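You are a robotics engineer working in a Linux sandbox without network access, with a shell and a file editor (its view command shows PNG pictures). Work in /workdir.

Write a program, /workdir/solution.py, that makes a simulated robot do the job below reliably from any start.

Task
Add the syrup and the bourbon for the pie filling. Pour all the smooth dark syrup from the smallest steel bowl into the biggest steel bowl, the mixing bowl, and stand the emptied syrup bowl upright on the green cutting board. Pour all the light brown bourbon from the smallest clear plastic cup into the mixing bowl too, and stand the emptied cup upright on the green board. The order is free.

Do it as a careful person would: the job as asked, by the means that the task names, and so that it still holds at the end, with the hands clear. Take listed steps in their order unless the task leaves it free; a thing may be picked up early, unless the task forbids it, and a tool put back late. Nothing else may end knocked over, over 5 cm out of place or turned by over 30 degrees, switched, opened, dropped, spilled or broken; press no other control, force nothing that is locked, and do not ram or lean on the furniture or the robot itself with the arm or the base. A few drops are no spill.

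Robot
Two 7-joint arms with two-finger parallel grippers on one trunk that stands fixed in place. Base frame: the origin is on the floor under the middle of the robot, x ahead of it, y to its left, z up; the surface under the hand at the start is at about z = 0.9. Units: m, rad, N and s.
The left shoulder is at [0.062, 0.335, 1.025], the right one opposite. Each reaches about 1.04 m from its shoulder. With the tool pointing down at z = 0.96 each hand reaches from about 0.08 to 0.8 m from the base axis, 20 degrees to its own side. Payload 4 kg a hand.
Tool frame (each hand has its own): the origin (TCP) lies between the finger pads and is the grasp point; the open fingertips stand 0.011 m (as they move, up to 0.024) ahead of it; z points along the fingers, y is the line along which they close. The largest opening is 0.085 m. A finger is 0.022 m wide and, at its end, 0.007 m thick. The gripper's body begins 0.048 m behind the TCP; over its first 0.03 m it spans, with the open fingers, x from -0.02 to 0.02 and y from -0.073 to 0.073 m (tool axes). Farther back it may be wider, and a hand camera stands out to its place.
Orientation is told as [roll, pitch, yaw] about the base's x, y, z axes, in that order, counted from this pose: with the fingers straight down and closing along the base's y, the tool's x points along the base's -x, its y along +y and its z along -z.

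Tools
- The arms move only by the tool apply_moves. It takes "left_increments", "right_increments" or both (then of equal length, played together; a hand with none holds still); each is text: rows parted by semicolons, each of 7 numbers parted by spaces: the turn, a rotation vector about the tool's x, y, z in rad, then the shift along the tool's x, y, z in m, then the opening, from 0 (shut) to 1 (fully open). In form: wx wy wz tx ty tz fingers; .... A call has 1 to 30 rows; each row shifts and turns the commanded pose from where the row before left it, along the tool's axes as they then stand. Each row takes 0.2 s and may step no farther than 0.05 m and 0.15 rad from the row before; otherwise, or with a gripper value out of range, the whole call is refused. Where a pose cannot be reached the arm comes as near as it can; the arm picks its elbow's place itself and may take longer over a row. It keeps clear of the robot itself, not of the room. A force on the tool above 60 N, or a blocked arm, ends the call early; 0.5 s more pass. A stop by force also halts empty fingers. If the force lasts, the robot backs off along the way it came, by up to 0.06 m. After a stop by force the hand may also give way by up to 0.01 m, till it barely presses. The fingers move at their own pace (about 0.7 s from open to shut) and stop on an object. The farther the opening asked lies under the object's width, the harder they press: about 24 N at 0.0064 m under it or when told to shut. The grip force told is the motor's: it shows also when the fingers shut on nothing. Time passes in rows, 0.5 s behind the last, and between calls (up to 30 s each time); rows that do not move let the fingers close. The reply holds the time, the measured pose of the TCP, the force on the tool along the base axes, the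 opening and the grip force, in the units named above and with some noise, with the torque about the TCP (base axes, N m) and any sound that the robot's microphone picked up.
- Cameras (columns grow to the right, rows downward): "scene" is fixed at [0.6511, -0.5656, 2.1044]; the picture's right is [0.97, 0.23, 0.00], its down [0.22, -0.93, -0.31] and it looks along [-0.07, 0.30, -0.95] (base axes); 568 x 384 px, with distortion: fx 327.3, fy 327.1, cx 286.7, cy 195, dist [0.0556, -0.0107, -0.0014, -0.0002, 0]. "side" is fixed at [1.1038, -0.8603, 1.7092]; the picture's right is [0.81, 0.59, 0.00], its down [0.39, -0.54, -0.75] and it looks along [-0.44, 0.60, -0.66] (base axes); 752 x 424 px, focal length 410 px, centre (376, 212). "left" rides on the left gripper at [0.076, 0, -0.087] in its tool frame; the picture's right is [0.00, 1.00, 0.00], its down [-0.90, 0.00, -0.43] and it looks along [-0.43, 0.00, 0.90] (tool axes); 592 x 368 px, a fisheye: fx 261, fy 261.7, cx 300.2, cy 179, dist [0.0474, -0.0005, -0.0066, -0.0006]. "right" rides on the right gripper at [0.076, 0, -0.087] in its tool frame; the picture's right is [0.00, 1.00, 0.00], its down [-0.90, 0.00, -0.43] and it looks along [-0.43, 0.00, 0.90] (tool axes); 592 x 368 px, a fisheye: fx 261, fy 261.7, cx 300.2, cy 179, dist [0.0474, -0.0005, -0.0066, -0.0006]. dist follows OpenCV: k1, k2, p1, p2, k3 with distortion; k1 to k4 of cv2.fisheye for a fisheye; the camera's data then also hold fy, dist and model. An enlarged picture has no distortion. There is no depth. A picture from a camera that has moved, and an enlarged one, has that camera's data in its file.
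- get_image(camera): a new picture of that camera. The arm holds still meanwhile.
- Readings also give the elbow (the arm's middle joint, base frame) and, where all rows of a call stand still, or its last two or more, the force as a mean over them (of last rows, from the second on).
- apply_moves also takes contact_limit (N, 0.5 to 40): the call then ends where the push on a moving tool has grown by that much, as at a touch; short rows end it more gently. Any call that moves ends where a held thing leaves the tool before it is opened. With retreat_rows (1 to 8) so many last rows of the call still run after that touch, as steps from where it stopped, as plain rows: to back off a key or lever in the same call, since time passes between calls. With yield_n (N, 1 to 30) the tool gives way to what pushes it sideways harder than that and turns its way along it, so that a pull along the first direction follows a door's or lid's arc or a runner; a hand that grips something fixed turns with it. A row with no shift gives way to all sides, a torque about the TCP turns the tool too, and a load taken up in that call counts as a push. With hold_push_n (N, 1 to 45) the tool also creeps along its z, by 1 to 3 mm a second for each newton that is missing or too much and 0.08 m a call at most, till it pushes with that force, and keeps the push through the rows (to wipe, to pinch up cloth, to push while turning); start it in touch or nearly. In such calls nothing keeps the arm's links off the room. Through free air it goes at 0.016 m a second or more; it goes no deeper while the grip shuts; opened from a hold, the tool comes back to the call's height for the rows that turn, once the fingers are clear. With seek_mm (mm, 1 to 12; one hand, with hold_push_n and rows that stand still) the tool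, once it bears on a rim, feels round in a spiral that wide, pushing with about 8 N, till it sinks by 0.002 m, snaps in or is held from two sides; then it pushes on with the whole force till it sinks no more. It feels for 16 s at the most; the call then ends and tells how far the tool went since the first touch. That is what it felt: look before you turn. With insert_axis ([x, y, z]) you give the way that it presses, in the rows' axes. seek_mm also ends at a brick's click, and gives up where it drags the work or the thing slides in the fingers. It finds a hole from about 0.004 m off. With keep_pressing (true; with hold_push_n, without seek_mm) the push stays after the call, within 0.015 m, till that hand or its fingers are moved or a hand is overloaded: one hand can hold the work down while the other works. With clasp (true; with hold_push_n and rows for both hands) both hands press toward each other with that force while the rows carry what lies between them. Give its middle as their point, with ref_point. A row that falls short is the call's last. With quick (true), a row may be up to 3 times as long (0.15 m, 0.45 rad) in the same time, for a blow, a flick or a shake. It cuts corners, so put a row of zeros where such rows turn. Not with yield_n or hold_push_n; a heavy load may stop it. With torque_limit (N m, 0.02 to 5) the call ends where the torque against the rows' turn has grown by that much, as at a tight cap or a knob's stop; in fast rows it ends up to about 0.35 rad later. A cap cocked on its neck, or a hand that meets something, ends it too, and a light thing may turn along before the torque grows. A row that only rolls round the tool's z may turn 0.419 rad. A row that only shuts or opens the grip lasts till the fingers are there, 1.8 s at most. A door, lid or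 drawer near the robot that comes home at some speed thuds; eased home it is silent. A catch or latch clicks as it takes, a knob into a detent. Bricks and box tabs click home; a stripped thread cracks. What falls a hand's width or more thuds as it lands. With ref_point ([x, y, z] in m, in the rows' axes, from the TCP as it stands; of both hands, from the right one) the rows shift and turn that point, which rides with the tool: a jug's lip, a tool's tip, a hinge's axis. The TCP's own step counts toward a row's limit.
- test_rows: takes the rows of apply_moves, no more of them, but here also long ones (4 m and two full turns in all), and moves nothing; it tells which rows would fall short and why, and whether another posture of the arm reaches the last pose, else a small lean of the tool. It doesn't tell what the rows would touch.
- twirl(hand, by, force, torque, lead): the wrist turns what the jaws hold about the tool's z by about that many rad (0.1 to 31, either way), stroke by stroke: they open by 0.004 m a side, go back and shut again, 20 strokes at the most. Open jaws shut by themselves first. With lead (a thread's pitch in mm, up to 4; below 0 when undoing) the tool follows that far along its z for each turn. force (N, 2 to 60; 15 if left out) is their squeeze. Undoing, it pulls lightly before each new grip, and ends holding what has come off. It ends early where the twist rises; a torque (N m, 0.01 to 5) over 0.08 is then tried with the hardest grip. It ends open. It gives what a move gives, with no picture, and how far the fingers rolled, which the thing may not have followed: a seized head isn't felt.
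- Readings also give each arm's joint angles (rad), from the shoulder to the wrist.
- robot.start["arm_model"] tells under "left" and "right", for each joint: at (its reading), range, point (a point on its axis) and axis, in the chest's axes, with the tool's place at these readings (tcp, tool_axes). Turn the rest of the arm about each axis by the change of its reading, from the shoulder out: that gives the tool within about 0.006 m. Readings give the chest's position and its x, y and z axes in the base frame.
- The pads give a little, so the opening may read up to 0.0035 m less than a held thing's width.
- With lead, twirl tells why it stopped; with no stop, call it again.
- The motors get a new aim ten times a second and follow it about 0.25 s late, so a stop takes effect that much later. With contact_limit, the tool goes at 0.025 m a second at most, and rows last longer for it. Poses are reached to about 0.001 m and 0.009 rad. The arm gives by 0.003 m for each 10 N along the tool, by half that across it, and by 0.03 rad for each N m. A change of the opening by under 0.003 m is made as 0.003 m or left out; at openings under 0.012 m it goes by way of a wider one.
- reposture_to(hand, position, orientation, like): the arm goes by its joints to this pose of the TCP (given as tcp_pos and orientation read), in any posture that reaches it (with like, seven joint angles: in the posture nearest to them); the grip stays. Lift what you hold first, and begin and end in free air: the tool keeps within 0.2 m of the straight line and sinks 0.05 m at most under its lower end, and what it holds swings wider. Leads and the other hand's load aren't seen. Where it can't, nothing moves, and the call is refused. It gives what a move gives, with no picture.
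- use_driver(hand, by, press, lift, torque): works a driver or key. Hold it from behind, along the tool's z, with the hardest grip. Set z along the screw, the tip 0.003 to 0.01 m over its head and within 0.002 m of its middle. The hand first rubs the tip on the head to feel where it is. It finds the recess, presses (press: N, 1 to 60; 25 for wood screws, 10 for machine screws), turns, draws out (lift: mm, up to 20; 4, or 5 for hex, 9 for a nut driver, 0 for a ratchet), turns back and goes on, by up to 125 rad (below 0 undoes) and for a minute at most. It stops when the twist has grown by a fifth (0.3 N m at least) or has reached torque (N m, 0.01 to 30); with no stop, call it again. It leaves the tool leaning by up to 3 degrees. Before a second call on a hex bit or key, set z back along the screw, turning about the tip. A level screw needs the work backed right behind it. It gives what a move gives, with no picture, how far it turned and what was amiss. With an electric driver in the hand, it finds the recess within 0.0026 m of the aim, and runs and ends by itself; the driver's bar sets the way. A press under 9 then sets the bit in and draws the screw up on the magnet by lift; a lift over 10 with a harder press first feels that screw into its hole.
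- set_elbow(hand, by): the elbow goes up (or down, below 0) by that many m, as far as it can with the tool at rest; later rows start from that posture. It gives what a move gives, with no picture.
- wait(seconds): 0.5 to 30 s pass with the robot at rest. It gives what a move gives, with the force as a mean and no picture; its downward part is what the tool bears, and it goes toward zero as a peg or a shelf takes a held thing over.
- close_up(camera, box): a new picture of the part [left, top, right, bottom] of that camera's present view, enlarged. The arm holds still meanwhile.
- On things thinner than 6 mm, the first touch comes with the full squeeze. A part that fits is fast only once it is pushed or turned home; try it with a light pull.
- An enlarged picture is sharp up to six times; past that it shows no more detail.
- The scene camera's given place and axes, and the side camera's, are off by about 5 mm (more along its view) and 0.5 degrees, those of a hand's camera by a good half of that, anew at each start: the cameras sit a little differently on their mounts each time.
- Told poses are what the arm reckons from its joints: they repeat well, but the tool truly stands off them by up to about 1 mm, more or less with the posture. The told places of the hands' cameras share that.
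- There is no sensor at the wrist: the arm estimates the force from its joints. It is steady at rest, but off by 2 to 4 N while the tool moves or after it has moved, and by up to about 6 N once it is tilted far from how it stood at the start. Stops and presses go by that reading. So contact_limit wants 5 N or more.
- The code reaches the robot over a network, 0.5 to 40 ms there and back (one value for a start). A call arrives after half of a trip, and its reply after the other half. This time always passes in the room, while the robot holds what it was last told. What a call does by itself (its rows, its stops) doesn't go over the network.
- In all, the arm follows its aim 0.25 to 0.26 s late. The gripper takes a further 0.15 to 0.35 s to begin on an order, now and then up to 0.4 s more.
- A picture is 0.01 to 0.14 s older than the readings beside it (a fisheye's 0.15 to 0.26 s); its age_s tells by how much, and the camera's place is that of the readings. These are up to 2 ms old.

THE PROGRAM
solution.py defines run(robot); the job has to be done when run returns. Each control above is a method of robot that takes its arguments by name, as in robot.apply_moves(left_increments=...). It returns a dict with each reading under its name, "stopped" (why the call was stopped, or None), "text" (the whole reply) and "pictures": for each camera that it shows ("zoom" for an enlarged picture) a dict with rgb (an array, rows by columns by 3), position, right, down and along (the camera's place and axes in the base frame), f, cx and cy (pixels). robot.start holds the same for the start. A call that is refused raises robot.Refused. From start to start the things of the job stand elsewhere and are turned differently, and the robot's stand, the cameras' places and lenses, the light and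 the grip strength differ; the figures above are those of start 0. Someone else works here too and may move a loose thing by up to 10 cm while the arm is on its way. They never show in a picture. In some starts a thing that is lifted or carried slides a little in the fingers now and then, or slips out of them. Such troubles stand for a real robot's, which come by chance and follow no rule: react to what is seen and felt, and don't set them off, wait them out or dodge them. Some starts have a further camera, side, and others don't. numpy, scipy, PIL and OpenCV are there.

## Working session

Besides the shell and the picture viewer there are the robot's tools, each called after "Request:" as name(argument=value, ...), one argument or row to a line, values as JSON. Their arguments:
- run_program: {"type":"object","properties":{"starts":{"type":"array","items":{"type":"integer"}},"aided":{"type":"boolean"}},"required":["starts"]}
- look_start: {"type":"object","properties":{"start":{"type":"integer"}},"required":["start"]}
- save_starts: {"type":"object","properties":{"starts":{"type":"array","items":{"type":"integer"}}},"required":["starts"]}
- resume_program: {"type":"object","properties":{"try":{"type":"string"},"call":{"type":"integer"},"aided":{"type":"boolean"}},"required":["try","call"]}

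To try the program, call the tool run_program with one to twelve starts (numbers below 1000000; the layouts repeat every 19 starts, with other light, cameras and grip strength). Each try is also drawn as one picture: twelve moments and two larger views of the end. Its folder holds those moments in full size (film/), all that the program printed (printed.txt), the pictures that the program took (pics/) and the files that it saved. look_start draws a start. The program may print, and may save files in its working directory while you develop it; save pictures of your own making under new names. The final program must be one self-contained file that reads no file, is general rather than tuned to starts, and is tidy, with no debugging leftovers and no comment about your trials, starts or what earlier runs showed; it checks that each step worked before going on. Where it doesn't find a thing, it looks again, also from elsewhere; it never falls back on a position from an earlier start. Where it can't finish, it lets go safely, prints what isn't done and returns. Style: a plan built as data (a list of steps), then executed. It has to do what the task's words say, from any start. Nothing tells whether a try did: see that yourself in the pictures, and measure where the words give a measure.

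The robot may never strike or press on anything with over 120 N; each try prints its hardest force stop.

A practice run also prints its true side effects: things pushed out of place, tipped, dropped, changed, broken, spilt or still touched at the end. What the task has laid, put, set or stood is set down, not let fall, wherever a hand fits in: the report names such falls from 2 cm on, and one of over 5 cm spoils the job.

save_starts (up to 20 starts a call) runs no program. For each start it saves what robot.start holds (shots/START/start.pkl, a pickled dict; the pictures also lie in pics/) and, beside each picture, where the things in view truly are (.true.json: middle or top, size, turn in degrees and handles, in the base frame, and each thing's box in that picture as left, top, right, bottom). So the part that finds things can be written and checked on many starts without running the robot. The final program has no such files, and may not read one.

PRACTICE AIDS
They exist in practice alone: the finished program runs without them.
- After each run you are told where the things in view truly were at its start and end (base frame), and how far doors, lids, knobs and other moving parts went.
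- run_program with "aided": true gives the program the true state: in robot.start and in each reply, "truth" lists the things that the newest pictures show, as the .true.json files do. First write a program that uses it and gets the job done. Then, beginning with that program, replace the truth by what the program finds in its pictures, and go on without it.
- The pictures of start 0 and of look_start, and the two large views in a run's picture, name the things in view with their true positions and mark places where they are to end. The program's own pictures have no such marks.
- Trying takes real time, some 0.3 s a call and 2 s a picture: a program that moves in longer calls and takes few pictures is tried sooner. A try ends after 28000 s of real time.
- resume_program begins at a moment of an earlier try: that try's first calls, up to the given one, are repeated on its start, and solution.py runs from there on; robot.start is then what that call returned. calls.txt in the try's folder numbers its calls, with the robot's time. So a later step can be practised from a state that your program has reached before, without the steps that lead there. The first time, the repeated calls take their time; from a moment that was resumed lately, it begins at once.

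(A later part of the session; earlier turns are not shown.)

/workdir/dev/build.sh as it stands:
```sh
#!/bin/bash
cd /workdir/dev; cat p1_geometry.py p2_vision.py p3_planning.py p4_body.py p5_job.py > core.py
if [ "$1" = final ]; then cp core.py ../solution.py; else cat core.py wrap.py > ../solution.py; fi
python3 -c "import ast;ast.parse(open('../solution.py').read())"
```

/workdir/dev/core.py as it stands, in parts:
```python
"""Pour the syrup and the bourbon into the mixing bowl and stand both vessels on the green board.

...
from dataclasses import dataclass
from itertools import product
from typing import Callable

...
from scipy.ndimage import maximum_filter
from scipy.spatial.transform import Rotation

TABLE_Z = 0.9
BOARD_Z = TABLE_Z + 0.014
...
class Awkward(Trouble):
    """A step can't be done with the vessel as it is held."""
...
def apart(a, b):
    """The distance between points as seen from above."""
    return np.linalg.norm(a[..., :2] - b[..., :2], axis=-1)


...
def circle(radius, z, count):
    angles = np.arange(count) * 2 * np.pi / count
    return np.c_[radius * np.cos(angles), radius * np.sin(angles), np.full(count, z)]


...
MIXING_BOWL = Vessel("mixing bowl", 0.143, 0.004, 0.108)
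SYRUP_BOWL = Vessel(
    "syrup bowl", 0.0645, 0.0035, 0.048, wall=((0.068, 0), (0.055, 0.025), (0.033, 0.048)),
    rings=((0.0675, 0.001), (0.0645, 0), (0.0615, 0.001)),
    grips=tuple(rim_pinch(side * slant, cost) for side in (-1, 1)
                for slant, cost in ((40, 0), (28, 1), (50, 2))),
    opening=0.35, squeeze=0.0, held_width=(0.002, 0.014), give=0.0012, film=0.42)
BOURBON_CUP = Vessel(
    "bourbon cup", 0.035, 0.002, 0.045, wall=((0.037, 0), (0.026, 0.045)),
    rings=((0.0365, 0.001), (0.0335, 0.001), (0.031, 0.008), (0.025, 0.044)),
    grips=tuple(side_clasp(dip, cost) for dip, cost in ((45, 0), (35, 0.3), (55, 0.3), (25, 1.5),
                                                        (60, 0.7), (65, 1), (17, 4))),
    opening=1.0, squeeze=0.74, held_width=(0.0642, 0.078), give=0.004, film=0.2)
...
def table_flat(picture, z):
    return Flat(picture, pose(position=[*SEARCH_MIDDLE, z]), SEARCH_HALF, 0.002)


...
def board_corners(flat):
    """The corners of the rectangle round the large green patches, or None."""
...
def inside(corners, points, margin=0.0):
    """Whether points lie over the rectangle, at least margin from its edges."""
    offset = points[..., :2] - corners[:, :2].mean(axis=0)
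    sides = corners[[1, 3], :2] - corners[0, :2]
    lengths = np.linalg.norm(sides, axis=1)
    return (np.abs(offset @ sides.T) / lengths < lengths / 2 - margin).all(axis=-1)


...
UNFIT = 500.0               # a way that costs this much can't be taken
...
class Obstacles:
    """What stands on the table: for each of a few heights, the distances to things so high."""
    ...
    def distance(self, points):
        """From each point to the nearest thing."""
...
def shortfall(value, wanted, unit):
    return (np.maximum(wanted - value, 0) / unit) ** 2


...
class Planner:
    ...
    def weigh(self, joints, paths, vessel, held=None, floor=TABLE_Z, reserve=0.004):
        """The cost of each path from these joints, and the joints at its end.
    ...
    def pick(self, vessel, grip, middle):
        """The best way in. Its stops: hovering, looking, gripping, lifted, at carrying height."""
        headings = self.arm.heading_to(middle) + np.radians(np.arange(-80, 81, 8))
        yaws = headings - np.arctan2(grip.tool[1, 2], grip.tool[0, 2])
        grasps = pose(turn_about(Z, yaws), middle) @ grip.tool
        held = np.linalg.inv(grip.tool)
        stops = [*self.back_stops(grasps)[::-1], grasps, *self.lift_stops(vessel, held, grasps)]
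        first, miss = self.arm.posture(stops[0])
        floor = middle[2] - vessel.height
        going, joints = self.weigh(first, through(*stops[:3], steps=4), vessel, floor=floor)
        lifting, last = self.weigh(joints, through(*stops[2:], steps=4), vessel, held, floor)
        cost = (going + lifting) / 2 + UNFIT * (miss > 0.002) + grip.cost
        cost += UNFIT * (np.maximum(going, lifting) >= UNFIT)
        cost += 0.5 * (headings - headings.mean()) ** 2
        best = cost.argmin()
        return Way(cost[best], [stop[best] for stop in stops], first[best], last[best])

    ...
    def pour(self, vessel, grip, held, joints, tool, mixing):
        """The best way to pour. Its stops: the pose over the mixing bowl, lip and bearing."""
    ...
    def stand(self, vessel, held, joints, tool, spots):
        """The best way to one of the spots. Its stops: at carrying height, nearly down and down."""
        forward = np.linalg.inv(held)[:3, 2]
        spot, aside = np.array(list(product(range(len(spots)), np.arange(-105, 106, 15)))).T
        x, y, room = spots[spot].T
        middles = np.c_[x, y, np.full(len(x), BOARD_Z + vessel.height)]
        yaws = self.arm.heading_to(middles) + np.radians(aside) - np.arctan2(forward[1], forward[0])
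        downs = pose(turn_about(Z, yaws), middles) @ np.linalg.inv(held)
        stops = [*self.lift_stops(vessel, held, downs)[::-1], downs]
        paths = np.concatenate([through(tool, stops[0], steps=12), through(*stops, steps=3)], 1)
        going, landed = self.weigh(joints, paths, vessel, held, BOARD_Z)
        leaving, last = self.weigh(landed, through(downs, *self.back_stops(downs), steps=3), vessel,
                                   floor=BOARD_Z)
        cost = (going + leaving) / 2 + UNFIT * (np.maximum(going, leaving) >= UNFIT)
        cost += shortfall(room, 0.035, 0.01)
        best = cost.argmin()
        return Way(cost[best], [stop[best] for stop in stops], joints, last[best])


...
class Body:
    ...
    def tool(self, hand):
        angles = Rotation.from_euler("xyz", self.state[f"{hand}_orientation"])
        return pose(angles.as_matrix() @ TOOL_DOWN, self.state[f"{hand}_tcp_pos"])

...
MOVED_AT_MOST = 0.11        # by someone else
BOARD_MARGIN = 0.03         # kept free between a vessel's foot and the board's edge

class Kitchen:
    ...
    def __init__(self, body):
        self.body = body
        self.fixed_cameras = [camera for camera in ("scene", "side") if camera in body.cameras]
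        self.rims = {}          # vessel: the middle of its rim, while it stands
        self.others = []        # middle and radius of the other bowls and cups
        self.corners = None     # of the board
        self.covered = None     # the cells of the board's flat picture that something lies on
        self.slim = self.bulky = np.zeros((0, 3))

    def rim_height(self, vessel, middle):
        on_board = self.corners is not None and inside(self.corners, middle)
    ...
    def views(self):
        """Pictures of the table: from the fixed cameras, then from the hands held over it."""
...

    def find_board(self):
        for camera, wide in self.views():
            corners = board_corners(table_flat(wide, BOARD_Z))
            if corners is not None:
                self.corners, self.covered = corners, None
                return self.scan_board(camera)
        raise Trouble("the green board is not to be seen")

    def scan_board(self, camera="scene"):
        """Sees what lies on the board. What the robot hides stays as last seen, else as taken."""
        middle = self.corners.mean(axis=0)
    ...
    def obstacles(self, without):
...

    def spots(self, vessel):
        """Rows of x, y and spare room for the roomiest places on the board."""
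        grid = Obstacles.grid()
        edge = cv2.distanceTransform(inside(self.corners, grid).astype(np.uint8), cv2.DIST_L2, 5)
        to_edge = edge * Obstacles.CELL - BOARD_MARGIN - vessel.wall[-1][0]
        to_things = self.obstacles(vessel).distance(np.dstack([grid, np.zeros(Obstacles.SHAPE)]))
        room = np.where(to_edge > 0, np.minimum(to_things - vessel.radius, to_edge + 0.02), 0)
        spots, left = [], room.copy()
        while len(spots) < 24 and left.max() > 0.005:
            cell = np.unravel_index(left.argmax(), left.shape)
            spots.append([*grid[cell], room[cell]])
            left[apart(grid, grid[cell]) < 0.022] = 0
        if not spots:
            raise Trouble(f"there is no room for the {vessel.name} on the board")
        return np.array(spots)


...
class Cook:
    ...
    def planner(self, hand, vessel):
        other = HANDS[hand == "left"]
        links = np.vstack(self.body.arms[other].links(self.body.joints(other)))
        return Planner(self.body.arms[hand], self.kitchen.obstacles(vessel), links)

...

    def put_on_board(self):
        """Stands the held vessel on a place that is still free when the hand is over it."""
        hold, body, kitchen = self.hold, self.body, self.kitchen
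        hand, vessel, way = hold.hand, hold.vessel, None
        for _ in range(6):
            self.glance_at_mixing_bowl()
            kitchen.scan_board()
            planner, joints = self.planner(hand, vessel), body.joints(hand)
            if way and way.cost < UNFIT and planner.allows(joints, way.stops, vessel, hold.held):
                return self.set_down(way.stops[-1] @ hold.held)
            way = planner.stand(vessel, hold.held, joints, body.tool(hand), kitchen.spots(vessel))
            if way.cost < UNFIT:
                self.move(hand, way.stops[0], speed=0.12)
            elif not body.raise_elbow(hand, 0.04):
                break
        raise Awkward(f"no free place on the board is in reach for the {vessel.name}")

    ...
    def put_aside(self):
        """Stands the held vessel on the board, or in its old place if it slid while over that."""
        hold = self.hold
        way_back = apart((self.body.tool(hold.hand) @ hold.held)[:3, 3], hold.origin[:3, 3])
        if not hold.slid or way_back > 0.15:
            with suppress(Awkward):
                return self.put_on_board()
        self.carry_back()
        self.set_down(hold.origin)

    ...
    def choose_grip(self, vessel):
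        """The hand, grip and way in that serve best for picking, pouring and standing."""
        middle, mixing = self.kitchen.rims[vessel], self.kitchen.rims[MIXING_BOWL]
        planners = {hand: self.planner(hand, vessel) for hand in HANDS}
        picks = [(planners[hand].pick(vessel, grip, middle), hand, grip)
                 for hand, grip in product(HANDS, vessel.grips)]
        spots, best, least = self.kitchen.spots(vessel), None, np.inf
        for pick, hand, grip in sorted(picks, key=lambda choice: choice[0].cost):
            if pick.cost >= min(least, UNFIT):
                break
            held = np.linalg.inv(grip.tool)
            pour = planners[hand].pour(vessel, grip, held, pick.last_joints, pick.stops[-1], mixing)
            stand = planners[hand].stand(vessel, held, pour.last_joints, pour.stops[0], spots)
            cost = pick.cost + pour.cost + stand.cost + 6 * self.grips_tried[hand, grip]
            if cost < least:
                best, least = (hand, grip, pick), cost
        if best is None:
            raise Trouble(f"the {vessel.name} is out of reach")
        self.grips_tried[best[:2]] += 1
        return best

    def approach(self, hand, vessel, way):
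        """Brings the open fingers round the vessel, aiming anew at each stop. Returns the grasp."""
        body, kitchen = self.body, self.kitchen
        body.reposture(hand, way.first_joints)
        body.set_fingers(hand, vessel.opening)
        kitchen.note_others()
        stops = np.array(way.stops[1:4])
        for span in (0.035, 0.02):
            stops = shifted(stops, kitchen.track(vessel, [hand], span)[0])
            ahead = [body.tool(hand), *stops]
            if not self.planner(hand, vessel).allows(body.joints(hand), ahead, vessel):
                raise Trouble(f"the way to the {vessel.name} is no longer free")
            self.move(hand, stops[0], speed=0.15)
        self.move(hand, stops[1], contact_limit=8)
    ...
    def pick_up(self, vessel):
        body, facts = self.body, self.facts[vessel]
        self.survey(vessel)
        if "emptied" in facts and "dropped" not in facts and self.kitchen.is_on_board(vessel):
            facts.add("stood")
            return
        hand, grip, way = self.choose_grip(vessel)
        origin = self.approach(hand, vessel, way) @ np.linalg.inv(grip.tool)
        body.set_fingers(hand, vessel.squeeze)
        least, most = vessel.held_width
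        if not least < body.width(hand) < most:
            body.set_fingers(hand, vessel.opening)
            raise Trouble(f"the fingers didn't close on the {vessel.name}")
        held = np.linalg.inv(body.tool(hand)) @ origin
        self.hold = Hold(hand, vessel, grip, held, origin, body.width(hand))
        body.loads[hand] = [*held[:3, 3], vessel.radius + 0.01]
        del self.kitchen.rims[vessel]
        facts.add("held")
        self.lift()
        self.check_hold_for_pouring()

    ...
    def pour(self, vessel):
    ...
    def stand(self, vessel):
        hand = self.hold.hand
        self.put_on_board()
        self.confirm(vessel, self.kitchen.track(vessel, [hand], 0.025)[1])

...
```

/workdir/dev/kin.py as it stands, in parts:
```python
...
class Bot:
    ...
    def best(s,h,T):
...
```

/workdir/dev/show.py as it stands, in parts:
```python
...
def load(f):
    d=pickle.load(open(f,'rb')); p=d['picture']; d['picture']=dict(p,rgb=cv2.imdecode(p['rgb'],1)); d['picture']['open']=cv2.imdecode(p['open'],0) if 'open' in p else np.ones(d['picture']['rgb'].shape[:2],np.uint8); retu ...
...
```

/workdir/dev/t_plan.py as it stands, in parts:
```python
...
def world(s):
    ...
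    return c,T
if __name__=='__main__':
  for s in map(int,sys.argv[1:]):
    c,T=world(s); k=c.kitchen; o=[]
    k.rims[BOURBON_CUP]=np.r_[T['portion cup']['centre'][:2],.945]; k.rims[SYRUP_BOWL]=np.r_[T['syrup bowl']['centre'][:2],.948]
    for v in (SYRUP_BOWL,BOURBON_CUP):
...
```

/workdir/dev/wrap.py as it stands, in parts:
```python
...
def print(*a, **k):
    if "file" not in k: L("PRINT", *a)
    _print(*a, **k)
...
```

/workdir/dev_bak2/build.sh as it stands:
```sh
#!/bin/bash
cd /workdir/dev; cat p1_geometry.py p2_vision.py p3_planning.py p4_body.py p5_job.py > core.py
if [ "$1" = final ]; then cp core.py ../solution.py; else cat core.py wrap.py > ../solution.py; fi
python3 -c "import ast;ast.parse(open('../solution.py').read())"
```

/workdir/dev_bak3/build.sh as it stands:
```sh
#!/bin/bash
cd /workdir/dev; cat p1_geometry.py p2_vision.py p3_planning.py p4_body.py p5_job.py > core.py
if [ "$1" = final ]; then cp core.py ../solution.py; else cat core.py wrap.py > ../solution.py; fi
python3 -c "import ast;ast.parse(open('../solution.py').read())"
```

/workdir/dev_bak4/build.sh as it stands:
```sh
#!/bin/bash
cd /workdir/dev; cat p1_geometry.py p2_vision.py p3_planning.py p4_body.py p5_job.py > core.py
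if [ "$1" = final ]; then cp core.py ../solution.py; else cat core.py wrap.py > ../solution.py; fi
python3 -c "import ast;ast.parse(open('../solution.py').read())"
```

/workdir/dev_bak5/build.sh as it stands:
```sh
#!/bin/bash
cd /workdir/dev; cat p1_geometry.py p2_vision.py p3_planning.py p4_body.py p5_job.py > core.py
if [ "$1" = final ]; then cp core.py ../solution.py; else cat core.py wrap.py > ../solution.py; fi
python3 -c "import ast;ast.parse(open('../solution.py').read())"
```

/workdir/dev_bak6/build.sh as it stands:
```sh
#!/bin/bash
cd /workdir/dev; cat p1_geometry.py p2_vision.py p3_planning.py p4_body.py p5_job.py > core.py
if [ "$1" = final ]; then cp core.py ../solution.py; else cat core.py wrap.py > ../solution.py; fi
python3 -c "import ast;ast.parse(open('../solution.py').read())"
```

```bash
cd /workdir/dev && python - <<'E'
def sub(p,a,b):
    s=open(p).read(); assert s.count(a)==1,(p,a,s.count(a)); open(p,'w').write(s.replace(a,b))

sub('p4_body.py','''    def find_board(self):
        for camera, wide in self.views():
            corners = board_corners(table_flat(wide, BOARD_Z))
            if corners is not None:
                self.corners, self.covered = corners, None
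                return self.scan_board(camera)
''','''    def find_board(self):
        """Green that shows only within the known outline is the same board, partly hidden."""
        for camera, wide in self.views():
            corners = board_corners(table_flat(wide, BOARD_Z))
            if corners is not None:
                if self.corners is None or not inside(self.corners, corners, -0.02).all():
                    self.corners = corners
                self.covered = None
                return self.scan_board(camera)
''')
s=open('p4_body.py').read()
i=s.index('    def spots(self, vessel):')
j=s.index('        return np.array(spots)\n')+len('        return np.array(spots)\n')
s=s[:i]+'''    def spots(self, vessel, area, floor, spacing):
        """Rows of x, y, z and spare room for the roomiest places in an area of the grid."""
        grid = Obstacles.grid()
        edge = cv2.distanceTransform(area.astype(np.uint8), cv2.DIST_L2, 5)
        to_edge = edge * Obstacles.CELL - EDGE_MARGIN - vessel.wall[-1][0]
        to_things = self.obstacles(vessel).distance(np.dstack([grid, np.zeros(Obstacles.SHAPE)]))
        room = np.where(to_edge > 0, np.minimum(to_things - vessel.radius, to_edge + 0.02), 0)
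        spots, left = [], room.copy()
        while len(spots) < 24 and left.max() > 0.005:
            cell = np.unravel_index(left.argmax(), left.shape)
            spots.append([*grid[cell], floor, room[cell]])
            left[apart(grid, grid[cell]) < spacing] = 0
        if not spots:
            raise Awkward(f"there is no room to stand the {vessel.name}")
        return np.array(spots)

    def board_spots(self, vessel):
        return self.spots(vessel, inside(self.corners, Obstacles.grid()), BOARD_Z, 0.022)

    def table_spots(self, vessel, place):
        """Those between the board and a place that is known to be on the table."""
        grid = Obstacles.grid()
        known = np.vstack([self.corners, place + circle(vessel.radius, 0, 8)])
        between = Delaunay(known[:, :2]).find_simplex(grid) >= 0
        return self.spots(vessel, between & ~inside(self.corners, grid), TABLE_Z, 0.03)
'''+s[j:]
s=s.replace('BOARD_MARGIN = 0.03         # kept free between a vessel\'s foot and the board\'s edge','EDGE_MARGIN = 0.03          # kept free between a vessel\'s foot and an edge').replace('BOARD_MARGIN','EDGE_MARGIN')
open('p4_body.py','w').write(s)
sub('p1_geometry.py','from scipy.spatial.transform import Rotation\n','from scipy.spatial import Delaunay\nfrom scipy.spatial.transform import Rotation\n')
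sub('p3_planning.py','''        x, y, room = spots[spot].T
        middles = np.c_[x, y, np.full(len(x), BOARD_Z + vessel.height)]
''','''        middles, room, floor = spots[spot, :3] + vessel.height * Z, spots[spot, 3], spots[0, 2]
''')
sub('p3_planning.py','going, landed = self.weigh(joints, paths, vessel, held, BOARD_Z)','going, landed = self.weigh(joints, paths, vessel, held, floor)')
sub('p3_planning.py','''                                   floor=BOARD_Z)
''','''                                   floor=floor)
''')
sub('p5_job.py','''    def put_on_board(self):
        """Stands the held vessel on a place that is still free when the hand is over it."""
''','''    def put_down(self, spots_for):
        """Stands the held vessel on one of these spots that is still free with the hand over it."""
''')
sub('p5_job.py','body.tool(hand), kitchen.spots(vessel))','body.tool(hand), spots_for(vessel))')
sub('p5_job.py','raise Awkward(f"no free place on the board is in reach for the {vessel.name}")','raise Awkward(f"no free place is in reach for the {vessel.name}")')
sub('p5_job.py','''        """Stands the held vessel on the board, or in its old place if it slid while over that."""
        hold = self.hold
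        way_back = apart((self.body.tool(hold.hand) @ hold.held)[:3, 3], hold.origin[:3, 3])
        if not hold.slid or way_back > 0.15:
            with suppress(Awkward):
                return self.put_on_board()
''','''        """Stands the held vessel on the board, else near it, where more grips reach it.

        It goes back to its old place if neither can be done, or if it slid while still over that.
        """
        hold, kitchen = self.hold, self.kitchen
        old_place = hold.origin[:3, 3]
        if not hold.slid or apart((self.body.tool(hold.hand) @ hold.held)[:3, 3], old_place) > 0.15:
            for spots_for in (kitchen.board_spots, partial(kitchen.table_spots, place=old_place)):
                with suppress(Awkward):
                    return self.put_down(spots_for)
''')
sub('p5_job.py','self.kitchen.spots(vessel), None, np.inf','self.kitchen.board_spots(vessel), None, np.inf')
sub('p5_job.py','        self.put_on_board()\n','        self.put_down(self.kitchen.board_spots)\n')
sub('p1_geometry.py','from itertools import product\n','from functools import partial\nfrom itertools import product\n')
E
cat p1_geometry.py p2_vision.py p3_planning.py p4_body.py p5_job.py > core.py
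cat > t_mc.py <<'E'
"""Planning-only Monte Carlo on boards as they were really perceived."""
import os; os.environ['OMP_NUM_THREADS']=os.environ['OPENBLAS_NUM_THREADS']='1'
from t_plan import *
import glob
cv2.setNumThreads(1)
RUNS=sorted({f.split('/')[2] for f in glob.glob('../runs/0[123][1239]_*/d_*_board.pkl') if f.split('/')[2][:3] in('019','021','022','023','033')})
def real(run):
    s=int(run.split('start')[1])%19; c,T=world(s); k=c.kitchen
    ds=[pickle.load(open(f,'rb')) for f in sorted(glob.glob(f'../runs/{run}/d_*_board.pkl'))]
    d=ds[1]; k.corners,k.slim,k.bulky=d['corners'],d['slim'],d['bulky']; k.others=ds[2]['others']; k.rims[MIXING_BOWL]=d['rims']['mixing bowl']
    k.rims[BOURBON_CUP]=np.r_[T['portion cup']['centre'][:2],.945]; k.rims[SYRUP_BOWL]=np.r_[T['syrup bowl']['centre'][:2],.948]
    return c
def job(c,v,log):
    k=c.kitchen; m=k.rims[MIXING_BOWL]
    for n in range(3):
        try: h,g,w=c.choose_grip(v)[:3]
        except Trouble as e: log.append('FAIL '+str(e)); return False
        P=c.planner(h,v); held=np.linalg.inv(g.tool); po=P.pour(v,g,held,w.last_joints,w.stops[-1],m)
        q,t=(po.last_joints,po.stops[0]) if po.cost<UNFIT else (w.last_joints,w.stops[-1])
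        st=P.stand(v,held,q,t,(c.board_spots if hasattr(c,'board_spots') else k.board_spots)(v)); tag='%s%d %.0f/%.0f/%.0f'%(h[0],v.grips.index(g),w.cost,po.cost,st.cost)
        if st.cost>=UNFIT:
            try: st=P.stand(v,held,q,t,k.table_spots(v,k.rims[v])); tag+=' TABLE %.0f'%st.cost
            except Awkward: tag+=' NO-TABLE'
            if st.cost<UNFIT: k.rims[v]=(st.stops[-1]@held)[:3,3]
            log.append(tag+' '+str((k.rims[v]-m)[:2].round(2))); continue
        k.rims[v]=(st.stops[-1]@held)[:3,3]; log.append(tag+' '+str((k.rims[v]-m)[:2].round(2)))
        if po.cost<UNFIT: return True
    log.append('FAIL'); return False
if __name__=='__main__':
    rng=np.random.default_rng(int(sys.argv[1]))
    for it in range(int(sys.argv[2])):
        run=RUNS[rng.integers(len(RUNS))]; c=real(run); k=c.kitchen; m=k.rims[MIXING_BOWL]
        for v,lo,hi in ((SYRUP_BOWL,(.2,.38),(.43,.63)),(BOURBON_CUP,(.36 if it%2 else .25,-.15),(.485,.4))):
            while True:
                p=np.r_[m[:2]+rng.uniform(lo,hi),TABLE_Z+v.height]
                if k.obstacles(v).distance(np.r_[p[:2],0.9])-v.radius>0.02 and np.hypot(p[0]-.06,abs(p[1])-.335)<0.96: break
            k.rims[v]=p
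        head='%s m%s b%s c%s'%(run,m[:2].round(2),k.rims[SYRUP_BOWL][:2].round(2),k.rims[BOURBON_CUP][:2].round(2)); t=time.time(); log=[]
        job(c,SYRUP_BOWL,log); log.append('||'); job(c,BOURBON_CUP,log)
        print(head,' '.join(log),'(%.0fs)'%(time.time()-t),flush=True)
E
cat > t_3014b.py <<'E'
from t_mc import *
print(RUNS)
for run in [r for r in RUNS if int(r.split('start')[1])%19==12]:
  for sb in ((.292,-.324),(.33,-.36)):
    c=real(run); c.kitchen.rims[SYRUP_BOWL]=np.r_[sb,.962]; log=[]; t=time.time(); job(c,BOURBON_CUP,log); print(run,sb,log,round(time.time()-t))
E
python t_3014b.py
```

```text
['019_start19', '019_start20', '019_start21', '019_start23', '019_start25', '019_start27', '019_start29', '019_start30', '019_start31', '019_start32', '019_start34', '019_start36', '021_start22', '021_start24', '021_start26', '021_start28', '021_start29', '021_start30', '021_start33', '021_start35', '021_start37', '021_start41', '022_start38', '022_start39', '022_start43', '022_start44', '022_start48', '022_start49', '022_start50', '022_start52', '022_start55', '022_start60', '023_start43', '023_start50', '023_start54', '023_start61', '033_start10', '033_start12', '033_start16', '033_start2']
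019_start31 (0.292, -0.324) ['r1 5/3/13 [ 0.13 -0.41]'] 2
019_start31 (0.33, -0.36) ['r1 5/3/9 [-0.25  0.03]'] 2
022_start50 (0.292, -0.324) ['r1 5/3/12 [ 0.13 -0.41]'] 2
022_start50 (0.33, -0.36) ['r1 5/3/8 [-0.25  0.04]'] 2
023_start50 (0.292, -0.324) ['r1 5/3/9 [ 0.13 -0.39]'] 2
023_start50 (0.33, -0.36) ['r1 5/3/8 [-0.25  0.04]'] 2
033_start12 (0.292, -0.324) ['r1 5/3/15 [-0.23 -0.36]'] 2
033_start12 (0.33, -0.36) ['r1 5/3/9 [-0.25  0.04]'] 2
```

```bash
cd /workdir/dev && (timeout 540 python t_mc.py 1 200 > /tmp/mc1.txt 2>&1 & timeout 540 python t_mc.py 2 200 > /tmp/mc2.txt 2>&1; wait); cat /tmp/mc1.txt /tmp/mc2.txt | wc -l; cat /tmp/mc1.txt /tmp/mc2.txt | grep "FAIL\|TABLE\|Error"
```

```text
216
023_start50 m[ 0.52 -0.2 ] b[0.74 0.42] c[0.91 0.17] l0 0/3/0 [-0.19 -0.16] || FAIL the bourbon cup is out of reach (3s)
```

```bash
cd /workdir/dev && ./build.sh log && awk '{print}' /tmp/mc1.txt | head -40
```

```text
021_start33 m[ 0.47 -0.25] b[0.89 0.17] c[ 0.95 -0.23] l0 0/3/1 [-0.24  0.04] || r1 0/4/1 [-0.22 -0.1 ] (5s)
021_start37 m[ 0.52 -0.25] b[0.82 0.34] c[ 0.94 -0.1 ] l0 0/3/0 [-0.2  -0.16] || r1 0/3/4 [-0.23 -0.02] (6s)
019_start23 m[ 0.48 -0.3 ] b[0.85 0.22] c[ 0.81 -0.01] l0 0/3/1 [-0.24  0.06] || r0 0/3/2 [-0.21 -0.14] (8s)
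019_start20 m[ 0.52 -0.25] b[0.79 0.24] c[ 0.9  -0.18] l0 0/3/1 [-0.24  0.06] || r1 1/3/3 [-0.22 -0.17] (6s)
033_start10 m[ 0.53 -0.25] b[0.79 0.32] c[ 0.85 -0.13] l0 0/3/1 [-0.23 -0.09] || l1 0/3/1 [-0.24  0.04] (6s)
019_start31 m[ 0.53 -0.19] b[0.95 0.43] c[ 0.92 -0.26] l0 0/3/0 [-0.19 -0.16] || r0 0/3/10 [-0.24 -0.03] (5s)
021_start22 m[ 0.53 -0.25] b[0.85 0.16] c[0.92 0.03] l0 0/3/0 [-0.19 -0.16] || l1 0/3/1 [-0.24  0.  ] (6s)
033_start16 m[ 0.57 -0.3 ] b[0.92 0.31] c[ 0.94 -0.16] l0 0/3/0 [-0.22 -0.12] || r1 1/3/2 [-0.23  0.04] (5s)
023_start54 m[ 0.57 -0.3 ] b[0.79 0.24] c[0.89 0.01] l0 0/3/0 [-0.21 -0.15] || r0 4/3/4 [-0.24  0.04] (7s)
021_start33 m[ 0.47 -0.25] b[0.79 0.26] c[ 0.93 -0.32] l0 0/3/1 [-0.24  0.04] || r1 0/4/1 [-0.22 -0.1 ] (6s)
021_start41 m[ 0.53 -0.25] b[0.89 0.33] c[0.82 0.04] l0 0/3/1 [-0.24  0.06] || r1 3/3/2 [-0.21 -0.12] (6s)
023_start43 m[ 0.52 -0.2 ] b[0.91 0.42] c[ 0.9  -0.08] l0 0/3/0 [-0.23 -0.11] || l1 1/3/2 [-0.23  0.03] (5s)
021_start24 m[ 0.52 -0.2 ] b[0.82 0.33] c[0.78 0.02] l0 0/3/0 [-0.22 -0.12] || l4 4/3/0 [-0.22  0.05] (5s)
023_start61 m[ 0.47 -0.3 ] b[0.89 0.29] c[ 0.95 -0.08] l0 0/3/1 [-0.23  0.06] || r1 0/4/1 [-0.21 -0.09] (4s)
019_start34 m[ 0.48 -0.3 ] b[0.85 0.13] c[ 0.92 -0.42] l0 0/3/1 [-0.24  0.05] || r1 0/3/1 [-0.23 -0.15] (5s)
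019_start32 m[ 0.53 -0.29] b[0.92 0.13] c[ 0.93 -0.27] l0 0/3/1 [-0.22 -0.11] || r0 0/3/9 [ 0.13 -0.4 ] (4s)
019_start20 m[ 0.52 -0.25] b[0.76 0.23] c[ 0.77 -0.25] l0 0/3/1 [-0.24  0.06] || r5 2/4/1 [-0.23 -0.19] (5s)
022_start49 m[ 0.52 -0.29] b[0.82 0.11] c[ 0.96 -0.23] l0 0/3/0 [-0.19 -0.17] || r1 0/3/4 [-0.23  0.02] (5s)
019_start19 m[ 0.53 -0.25] b[0.88 0.24] c[ 0.97 -0.21] l0 0/3/1 [-0.23 -0.09] || r0 7/3/7 [-0.18 -0.2 ] (4s)
022_start52 m[ 0.48 -0.25] b[0.8  0.18] c[ 0.96 -0.26] l0 0/3/1 [-0.24  0.04] || r1 0/3/1 [-0.19 -0.12] (5s)
019_start27 m[ 0.53 -0.3 ] b[0.75 0.15] c[ 0.96 -0.06] l0 1/3/1 [-0.23 -0.09] || l3 7/3/2 [-0.23  0.06] (4s)
019_start34 m[ 0.48 -0.3 ] b[0.71 0.17] c[ 0.89 -0.08] l0 1/3/1 [-0.24  0.05] || r1 0/4/1 [-0.23 -0.15] (6s)
022_start38 m[ 0.53 -0.25] b[0.86 0.34] c[ 0.95 -0.2 ] l0 0/3/0 [-0.19 -0.17] || r1 1/3/6 [-0.25  0.03] (4s)
021_start33 m[ 0.47 -0.25] b[0.78 0.22] c[ 0.85 -0.29] l0 0/3/1 [-0.24  0.04] || r1 1/3/2 [-0.22 -0.1 ] (6s)
021_start29 m[ 0.53 -0.25] b[0.8  0.21] c[0.91 0.14] l0 0/3/0 [-0.19 -0.16] || l0 0/3/0 [-0.24  0.02] (4s)
019_start36 m[ 0.48 -0.3 ] b[0.86 0.28] c[ 0.93 -0.12] l0 0/3/1 [-0.23  0.06] || r1 0/4/1 [-0.19 -0.16] (4s)
021_start24 m[ 0.52 -0.2 ] b[0.88 0.31] c[ 0.79 -0.08] l0 0/3/0 [-0.22 -0.12] || l0 0/3/1 [-0.23  0.03] (5s)
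033_start10 m[ 0.53 -0.25] b[0.78 0.17] c[0.96 0.04] l0 1/3/1 [-0.23 -0.09] || l1 2/3/1 [-0.24  0.04] (4s)
033_start16 m[ 0.57 -0.3 ] b[0.95 0.21] c[0.86 0.08] l0 0/3/0 [-0.22 -0.12] || l3 2/8/1 [-0.23  0.02] (4s)
019_start36 m[ 0.48 -0.3 ] b[0.77 0.15] c[ 0.94 -0.38] l0 0/3/1 [-0.23  0.06] || r1 0/3/1 [-0.19 -0.16] (5s)
033_start16 m[ 0.57 -0.3 ] b[0.82 0.18] c[0.88 0.01] l0 0/3/0 [-0.22 -0.12] || r0 5/3/5 [-0.24  0.06] (5s)
022_start52 m[ 0.48 -0.25] b[0.77 0.38] c[ 0.92 -0.02] l0 0/3/1 [-0.24  0.04] || l1 0/3/1 [-0.23 -0.19] (4s)
022_start43 m[ 0.52 -0.2 ] b[0.84 0.42] c[0.84 0.06] l0 0/3/0 [-0.23 -0.11] || l2 1/3/0 [-0.24  0.07] (5s)
021_start37 m[ 0.52 -0.25] b[0.83 0.18] c[ 1.   -0.39] l0 0/3/0 [-0.2  -0.16] || r1 1/3/6 [-0.24  0.07] (4s)
022_start60 m[ 0.52 -0.24] b[0.95 0.2 ] c[ 0.97 -0.06] l0 0/3/1 [-0.22 -0.1 ] || r1 6/3/12 [-0.08 -0.2 ] (3s)
021_start22 m[ 0.53 -0.25] b[0.91 0.29] c[0.93 0.02] l0 0/3/0 [-0.19 -0.16] || l1 0/3/1 [-0.24  0.  ] (4s)
021_start28 m[ 0.47 -0.3 ] b[0.78 0.18] c[ 0.84 -0.38] l0 0/3/2 [-0.23  0.04] || r1 1/3/1 [-0.23 -0.14] (6s)
019_start20 m[ 0.52 -0.25] b[0.77 0.27] c[0.93 0.04] l0 0/3/1 [-0.24  0.06] || l1 0/3/4 [-0.2  -0.19] (4s)
022_start38 m[ 0.53 -0.25] b[0.92 0.31] c[ 0.92 -0.24] l0 0/3/0 [-0.19 -0.17] || r0 0/3/7 [-0.24 -0.  ] (5s)
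022_start43 m[ 0.52 -0.2 ] b[0.74 0.42] c[0.95 0.08] l0 0/3/0 [-0.23 -0.11] || l1 0/3/2 [-0.23  0.03] (3s)
```

Request:
run_program(
  starts=[3014,3017],
  aided=true,
)

```text
start 3014: the program ran to its end; ended at 210 s after 124 calls; force stops 0; side effects: none; picture: runs/036_start3014/film.png
truly, at the start (base frame, m): syrup bowl middle [0.834, 0.28, 0.924], turned -33.0 degrees; mixing bowl middle [0.525, -0.198, 0.969], turned 90.0 degrees; green cutting board top [0.467, -0.364, 0.914], turned 90.0 degrees; portion cup middle [0.997, -0.172, 0.923], turned -143.0 degrees; chocolate chip bowl middle [0.438, 0.404, 0.929], turned 90.0 degrees; side towel middle [0.275, 0.351, 0.919], its own corners [[0.189, 0.233, 0.932], [0.226, 0.248, 0.925], [0.308, 0.246, 0.932], [0.302, 0.242, 0.927]], 15% lying open; pecan bowl middle [0.52, 0.245, 0.926], turned 90.0 degrees; egg yolk middle [0.397, 0.041, 0.909]; egg bowl middle [0.408, 0.02, 0.929], turned 90.0 degrees; egg yolk middle [0.432, 0.02, 0.909]; sugar cup middle [0.56, 0.052, 0.938], turned 90.0 degrees; egg yolk middle [0.396, 0.0, 0.909]; butter cup middle [0.663, 0.113, 0.938], turned 90.0 degrees; cutting board middle [0.467, -0.364, 0.908], turned 92.0 degrees; non-slip mat middle [0.514, -0.335, 0.901], turned 91.0 degrees
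truly, at the end (base frame, m): syrup bowl middle [0.297, -0.318, 0.939], turned -132.0 degrees; mixing bowl middle [0.525, -0.198, 0.969], turned 90.0 degrees; portion cup middle [0.293, -0.554, 0.938], turned -121.0 degrees; rubber spatula middle [0.472, -0.599, 0.92], turned 2.0 degrees; balloon whisk middle [0.479, -0.483, 0.942], turned -2.0 degrees; pastry shell middle [0.517, -0.887, 0.927], turned 90.0 degrees; tart dish middle [0.517, -0.887, 0.922], turned 90.0 degrees; sheet pan middle [0.517, -0.905, 0.913], turned 87.0 degrees
The job is done.

start 3017: the program ran to its end; ended at 198 s after 115 calls; force stops 0; side effects: none; picture: runs/036_start3017/film.png
truly, at the start (base frame, m): syrup bowl middle [0.834, 0.293, 0.924], turned 102.0 degrees; mixing bowl middle [0.475, -0.298, 0.969], turned 90.0 degrees; green cutting board top [0.417, -0.464, 0.914], turned 90.0 degrees; portion cup middle [0.899, -0.206, 0.923], turned 147.0 degrees; pecan bowl middle [0.47, 0.145, 0.926], turned 90.0 degrees; egg bowl middle [0.358, -0.08, 0.929], turned 90.0 degrees; egg yolk middle [0.346, -0.1, 0.909]; egg yolk middle [0.347, -0.059, 0.909]; sugar cup middle [0.51, -0.048, 0.938], turned 90.0 degrees; chocolate chip bowl middle [0.388, 0.304, 0.929], turned 90.0 degrees; egg yolk middle [0.382, -0.08, 0.909]; side towel middle [0.225, 0.251, 0.919], its own corners [[0.139, 0.133, 0.932], [0.176, 0.148, 0.925], [0.258, 0.146, 0.932], [0.252, 0.142, 0.927]], 15% lying open; butter cup middle [0.613, 0.013, 0.938], turned 90.0 degrees; cutting board middle [0.417, -0.464, 0.908], turned 92.0 degrees
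truly, at the end (base frame, m): syrup bowl middle [0.239, -0.238, 0.939], turned -14.0 degrees; mixing bowl middle [0.475, -0.298, 0.969], turned 90.0 degrees; green cutting board top [0.417, -0.464, 0.914], turned 90.0 degrees; portion cup middle [0.288, -0.417, 0.938], turned -151.0 degrees; balloon whisk middle [0.429, -0.583, 0.942], turned -2.0 degrees; rubber spatula middle [0.422, -0.699, 0.92], turned 2.0 degrees; pastry shell middle [0.467, -0.987, 0.927], turned 90.0 degrees; tart dish middle [0.467, -0.987, 0.922], turned 90.0 degrees
The job is done.
```

```bash
cd /workdir && cp /tmp/solution_v3.py solution.py; grep -v "measure\|held " runs/036_start3014/log.txt | cut -c1-260; echo; grep "board" runs/036_start3017/log.txt | cut -c1-200
```

```text
   0.0 hand camera errors {'left': [-1.9, 0.2, -3.3], 'right': [2.5, 0.2, 1.7]} cameras ['scene', 'right', 'left', 'side']
  18.3 board 10 slim 21013 bulky 9247 corners [[0.217, -0.071], [0.244, -0.683], [0.718, -0.663], [0.691, -0.051]]
  18.3 board 18 slim 21159 bulky 9317 corners [[0.217, -0.071], [0.244, -0.683], [0.718, -0.663], [0.691, -0.051]]
  18.3 others [([0.52, 0.242], 0.076), ([0.41, 0.018], 0.084), ([0.438, 0.402], 0.084), ([0.664, 0.11], 0.058), ([0.562, 0.05], 0.058)]
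  18.3 grip syrup bowl left 0 cost 0.2 [ 0.65 -0.23 -0.72] [-0.29, 0.36, -0.41, 1.33, -0.1, 0.74, 0.87]
  31.9 fingers 22 left 0.35 w 0.03 force 0.0 tcp [0.7092, 0.266, 1.17] []
  31.9 others [([0.52, 0.242], 0.076), ([0.41, 0.018], 0.084), ([0.438, 0.402], 0.084), ([0.664, 0.11], 0.058), ([0.562, 0.05], 0.058)]
  41.9   TRUTH moved syrup bowl [0.834, 0.28, 0.924] -> [0.827, 0.277, 0.925] 1
  42.9 fingers 31 left 0.0 w 0.006 force 25.4 tcp [0.7861, 0.2367, 0.943] [('syrup bowl', [0.827, 0.277, 0.925], 1)]
  50.8 way pour cost 3.1 q [0.85, 0.37, -0.27, 1.52, 0.26, 0.51, 0.29] 15.0 24.0
  82.7 board 47 slim 20585 bulky 9112 corners [[0.217, -0.071], [0.244, -0.683], [0.718, -0.663], [0.691, -0.051]]
  82.7 way stand cost 0.4 q [0.15, 0.59, -1.18, 1.27, -0.02, 1.08, 1.4] [ 0.266 -0.267  0.957] [-0.28 -0.63 -0.72]
  88.6 board 50 slim 20039 bulky 8955 corners [[0.217, -0.071], [0.244, -0.683], [0.718, -0.663], [0.691, -0.051]]
  96.2   call 54 apply_moves stopped in row 14 (left hand): touch []
  98.4 fingers 56 left 0.35 w 0.03 force 0.1 tcp [0.2658, -0.2676, 0.962] [('syrup bowl', [0.297, -0.318, 0.939], 0)]
 111.4 board 68 slim 20593 bulky 9116 corners [[0.217, -0.071], [0.244, -0.683], [0.718, -0.663], [0.691, -0.051]]
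 111.4 others [([0.52, 0.242], 0.076), ([0.438, 0.402], 0.084), ([0.41, 0.018], 0.084), ([0.664, 0.112], 0.058), ([0.562, 0.05], 0.058)]
 111.4 grip bourbon cup right 1 cost 5.9 [ 0.81  0.14 -0.57] [0.12, 0.75, -0.11, 0.78, 0.11, 0.65, -0.04]
 121.6 fingers 72 right 1.0 w 0.0852 force 0.1 tcp [0.9006, -0.1902, 1.17] []
 121.6 others [([0.52, 0.242], 0.076), ([0.438, 0.402], 0.084), ([0.41, 0.018], 0.084), ([0.664, 0.112], 0.058), ([0.562, 0.05], 0.058)]
 132.7 fingers 81 right 0.74 w 0.0663 force 6.4 tcp [0.9981, -0.1709, 0.9344] [('portion cup', [0.997, -0.171, 0.923], 0)]
 143.3 fingers 85 right 0.704 w 0.0651 force 11.8 tcp [0.9372, -0.1824, 1.0921] [('portion cup', [0.937, -0.182, 1.081], 0)]
 143.3 way pour cost 3.4 q [-0.85, 0.92, -1.24, 1.25, -0.1, 1.38, 1.51] 25.0 120.0
 174.1 board 99 slim 21838 bulky 11129 corners [[0.217, -0.071], [0.244, -0.683], [0.718, -0.663], [0.691, -0.051]]
 174.1 way stand cost 770.2 q [-2.56, 0.74, -1.56, 1.54, -0.22, 1.57, 1.56] [ 0.294 -0.554  0.948] [ 0.7   0.42 -0.58]
 176.2 elbow right 0.04 [-0.79, 0.82, -1.02, 1.26, -0.28, 1.4, 1.66] [0.2679, -0.5521, 1.3159]
 176.2 board 102 slim 21848 bulky 10837 corners [[0.217, -0.071], [0.244, -0.683], [0.718, -0.663], [0.691, -0.051]]
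 176.2 way stand cost 770.4 q [-2.42, 0.43, -1.0, 1.55, -0.52, 1.73, 1.95] [ 0.294 -0.554  0.948] [ 0.7   0.42 -0.58]
 178.3 elbow right 0.04 [-0.61, 0.68, -0.57, 1.26, -0.58, 1.51, 1.88] [0.2699, -0.4848, 1.354]
 178.3 board 105 slim 21903 bulky 11300 corners [[0.217, -0.071], [0.244, -0.683], [0.718, -0.663], [0.691, -0.051]]
 178.3 way stand cost 18.5 q [-1.81, 0.27, -0.09, 1.57, -0.71, 1.93, 2.23] [ 0.294 -0.554  0.948] [ 0.7   0.42 -0.58]
 185.0 board 108 slim 20448 bulky 8935 corners [[0.217, -0.071], [0.244, -0.683], [0.718, -0.663], [0.691, -0.051]]
 193.1   call 112 apply_moves stopped in row 15 (right hand): touch []
 195.3 fingers 114 right 1.0 w 0.0852 force 0.0 tcp [0.2935, -0.5546, 0.9481] [('portion cup', [0.293, -0.554, 0.938], 0)]
 209.3 board 120 slim 19894 bulky 9015 corners [[0.217, -0.071], [0.244, -0.683], [0.718, -0.663], [0.691, -0.051]]
 209.3 board 123 slim 19924 bulky 8981 corners [[0.217, -0.071], [0.244, -0.683], [0.718, -0.663], [0.691, -0.051]]
 209.3 PRINT The job is done.
 209.3 end; real 864 s, cpu 18 s {'get_image': [16, 27.2], 'close_up': [51, 132.5], 'apply_moves': [40, 548.7], 'reposture_to': [6, 83.1], 'wait': [9, 44.8], 'set_elbow': [2, 10.4]}

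  20.5 board 9 slim 17923 bulky 7523 corners [[0.166, -0.172], [0.198, -0.779], [0.665, -0.754], [0.633, -0.148]]
  20.5 board 17 slim 17912 bulky 7514 corners [[0.166, -0.172], [0.198, -0.779], [0.665, -0.754], [0.633, -0.148]]
  84.5 board 46 slim 17499 bulky 7402 corners [[0.166, -0.172], [0.198, -0.779], [0.665, -0.754], [0.633, -0.148]]
  90.6 board 49 slim 17728 bulky 7478 corners [[0.166, -0.172], [0.198, -0.779], [0.665, -0.754], [0.633, -0.148]]
 112.1 board 67 slim 17463 bulky 7396 corners [[0.166, -0.172], [0.198, -0.779], [0.665, -0.754], [0.633, -0.148]]
 172.6 board 96 slim 15941 bulky 7191 corners [[0.166, -0.172], [0.198, -0.779], [0.665, -0.754], [0.633, -0.148]]
 176.6 board 99 slim 16232 bulky 7333 corners [[0.166, -0.172], [0.198, -0.779], [0.665, -0.754], [0.633, -0.148]]
 197.7 board 111 slim 17558 bulky 7421 corners [[0.166, -0.172], [0.198, -0.779], [0.665, -0.754], [0.633, -0.148]]
 197.7 board 114 slim 17518 bulky 7463 corners [[0.166, -0.172], [0.198, -0.779], [0.665, -0.754], [0.633, -0.148]]
```

```bash
cd /workdir/dev && python - <<'E'
def sub(p,a,b):
    s=open(p).read(); assert s.count(a)==1,(p,a,s.count(a)); open(p,'w').write(s.replace(a,b))
sub('p4_body.py','"""Rows of x, y, z and spare room for the roomiest places in an area of the grid."""','"""Rows of x, y, z and cost for the roomiest places in an area of the obstacles\' grid."""')
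sub('p4_body.py','spots.append([*grid[cell], floor, room[cell]])','spots.append([*grid[cell], floor, shortfall(room[cell], 0.035, 0.01)])')
sub('p4_body.py','''        return self.spots(vessel, inside(self.corners, Obstacles.grid()), BOARD_Z, 0.022)
''','''        spots = self.spots(vessel, inside(self.corners, Obstacles.grid()), BOARD_Z, 0.022)
        spots[:, 3] += self.tolls[apart(spots[:, None], self.tolls).argmin(axis=1), 2]
        return spots
''')
sub('p4_body.py','''        self.slim = self.bulky = np.zeros((0, 3))
''','''        self.slim = self.bulky = np.zeros((0, 3))
        self.tolls = NO_TOLLS   # rows of x, y and the cost of taking the board's room there
''')
sub('p4_body.py','''between a vessel's foot and an edge
''','''between a vessel's foot and an edge
NO_TOLLS = np.zeros((1, 3))
''')
sub('p3_planning.py','''        middles, room, floor = spots[spot, :3] + vessel.height * Z, spots[spot, 3], spots[0, 2]
''','''        middles, floor = spots[spot, :3] + vessel.height * Z, spots[0, 2]
''')
sub('p3_planning.py','        cost += shortfall(room, 0.035, 0.01)\n','        cost += spots[spot, 3]\n')
sub('p5_job.py','''        """The hand, grip and way in that serve best for picking, pouring and standing."""''','''        """Hand, grip, way in and way to pour that serve best for picking, pouring and standing."""''')
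sub('p5_job.py','best, least = (hand, grip, pick), cost','best, least = (hand, grip, pick, pour), cost')
sub('p5_job.py','''        self.grips_tried[best[:2]] += 1
        return best
''','''        return best

    def leave_room(self, vessel, later):
        """Puts a toll on the spots where the vessel would make the later one hard to stand."""
        kitchen, tolls = self.kitchen, []
        hand, grip, _, pour = self.choose_grip(later)
        held, place = np.linalg.inv(grip.tool), kitchen.rims[vessel]
        for spot in kitchen.board_spots(vessel):
            kitchen.rims[vessel], cost = spot[:3] + vessel.height * Z, UNFIT
            with suppress(Awkward):
                cost = self.planner(hand, later).stand(later, held, pour.last_joints, pour.stops[0],
                                                       kitchen.board_spots(later)).cost
            tolls.append([*spot[:2], np.clip(cost - 3, 0, 25)])
        kitchen.rims[vessel], kitchen.tolls = place, np.array(tolls)
''')
sub('p5_job.py','''        hand, grip, way = self.choose_grip(vessel)
''','''        self.kitchen.tolls = NO_TOLLS
        for later in self.kitchen.rims.keys() - {vessel, MIXING_BOWL}:
            if "stood" not in self.facts[later]:
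                with suppress(Trouble):
                    self.leave_room(vessel, later)
        hand, grip, way, _ = self.choose_grip(vessel)
        self.grips_tried[hand, grip] += 1
''')
sub('t_mc.py','''        try: h,g,w=c.choose_grip(v)[:3]
''','''        k.tolls=NO_TOLLS
        if v is SYRUP_BOWL:
            with suppress(Trouble): c.leave_room(v,BOURBON_CUP)
        try: h,g,w=c.choose_grip(v)[:3]; c.grips_tried[h,g]+=1
''')
E
cat p1_geometry.py p2_vision.py p3_planning.py p4_body.py p5_job.py > core.py
cat > t_all.py <<'E'
from t_mc import *
runs=[r for r in RUNS+['036_start3014','036_start3017']]
runs.sort(key=lambda r:int(r.split('start')[1])%19)
for run in runs[int(sys.argv[1])::2]:
    c=real(run); log=[]; t=time.time(); job(c,SYRUP_BOWL,log); log.append('||'); job(c,BOURBON_CUP,log); print(int(run.split('start')[1])%19,run,*log,round(time.time()-t),flush=True)
E
(timeout 560 python t_all.py 0 > /tmp/a0.txt 2>&1 & timeout 560 python t_all.py 1 > /tmp/a1.txt 2>&1; wait); sort -n /tmp/a0.txt /tmp/a1.txt
```

```text
0 019_start19 l0 0/3/1 [-0.23 -0.09] || l0 0/3/1 [-0.24  0.06] 11
0 022_start38 l0 0/3/1 [-0.24  0.04] || l0 0/3/0 [-0.23 -0.2 ] 14
1 019_start20 l0 0/3/1 [-0.24  0.06] || r2 2/3/2 [-0.2  -0.19] 12
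1 022_start39 l0 0/3/1 [-0.24  0.05] || r2 3/3/2 [-0.23 -0.19] 13
2 019_start21 l0 0/3/4 [-0.24  0.06] || r1 0/3/5 [-0.18 -0.1 ] 11
2 033_start2 l0 0/3/1 [-0.24  0.06] || l0 0/3/0 [-0.23 -0.19] 14
3 021_start22 l0 0/3/0 [-0.19 -0.16] || r4 15/3/1 [-0.22  0.05] 13
3 021_start41 l0 0/3/1 [-0.24  0.06] || r4 8/3/1 [-0.21 -0.18] 13
3 022_start60 l0 0/3/1 [-0.22 -0.1 ] || r4 8/3/1 [-0.22  0.05] 14
4 019_start23 l0 0/3/1 [-0.24  0.06] || r1 0/3/1 [-0.21 -0.1 ] 13
4 023_start61 l0 0/3/1 [-0.23  0.06] || r1 0/4/1 [-0.21 -0.09] 13
5 021_start24 l0 0/3/1 [-0.23  0.06] || r0 0/3/2 [-0.22 -0.09] 11
5 022_start43 FAIL the syrup bowl is out of reach || r0 0/3/1 [-0.18 -0.13] 10
5 023_start43 FAIL the syrup bowl is out of reach || r0 0/3/1 [-0.18 -0.13] 10
6 019_start25 l0 0/3/0 [-0.22 -0.11] || l0 0/3/1 [-0.23  0.03] 11
6 022_start44 l0 0/3/0 [-0.19 -0.16] || l0 0/3/1 [-0.24  0.  ] 13
7 021_start26 l0 0/3/1 [-0.22 -0.1 ] || r5 2/3/1 [-0.23  0.05] 14
8 019_start27 l0 0/3/1 [-0.24  0.05] || r0 0/3/2 [-0.22 -0.17] 13
9 021_start28 l0 0/3/2 [-0.23  0.04] || r1 1/3/2 [-0.23 -0.14] 17
10 019_start29 l0 0/3/1 [-0.24  0.06] || r1 2/3/1 [-0.18 -0.12] 14
10 021_start29 l0 0/3/1 [-0.24  0.06] || r1 2/3/0 [-0.19 -0.12] 14
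10 022_start48 l0 0/3/1 [-0.24  0.05] || r1 2/3/1 [-0.21 -0.1 ] 13
10 033_start10 l0 0/3/1 [-0.24  0.05] || r1 2/3/1 [-0.21 -0.1 ] 12
11 019_start30 l0 0/3/5 [-0.23  0.06] || r1 0/3/7 [-0.23 -0.19] 15
11 021_start30 l0 0/3/5 [-0.23  0.06] || r1 0/3/7 [-0.23 -0.19] 15
11 022_start49 l0 0/3/4 [-0.24  0.05] || r1 0/3/6 [-0.22 -0.19] 14
12 019_start31 l0 0/3/1 [-0.24  0.05] || r1 5/3/1 [-0.23 -0.09] 13
12 022_start50 FAIL the syrup bowl is out of reach || r1 5/3/1 [-0.21 -0.11] 11
12 023_start50 FAIL the syrup bowl is out of reach || r1 5/3/1 [-0.21 -0.11] 10
12 033_start12 l0 0/3/1 [-0.24  0.05] || r1 5/3/1 [-0.21 -0.1 ] 10
12 036_start3014 l0 0/3/1 [-0.24  0.06] || r1 5/3/1 [-0.22 -0.1 ] 11
13 019_start32 l0 0/3/1 [-0.22 -0.11] || r2 0/3/2 [-0.21  0.06] 13
14 021_start33 l0 0/3/1 [-0.24  0.04] || l0 0/3/1 [-0.23 -0.2 ] 13
14 022_start52 l0 0/3/1 [-0.24  0.04] || l0 0/3/0 [-0.23 -0.19] 15
15 019_start34 l0 0/3/1 [-0.24  0.05] || r2 2/4/2 [-0.22 -0.16] 14
15 036_start3017 l0 0/3/1 [-0.23  0.06] || r1 1/3/1 [-0.18 -0.14] 15
16 021_start35 l0 0/3/0 [-0.22 -0.12] || r1 1/3/1 [-0.23  0.04] 11
16 023_start54 l0 1/3/0 [-0.21 -0.15] || r1 1/3/3 [-0.24 -0.02] 13
16 033_start16 l0 0/3/0 [-0.22 -0.12] || r1 1/3/3 [-0.23  0.02] 12
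17 019_start36 l0 0/3/1 [-0.23  0.06] || r1 0/4/1 [-0.19 -0.16] 12
17 022_start55 l0 0/3/1 [-0.23  0.06] || r1 0/4/1 [-0.19 -0.12] 15
18 021_start37 l0 0/3/0 [-0.23 -0.1 ] || r2 0/3/1 [-0.22  0.05] 14
```

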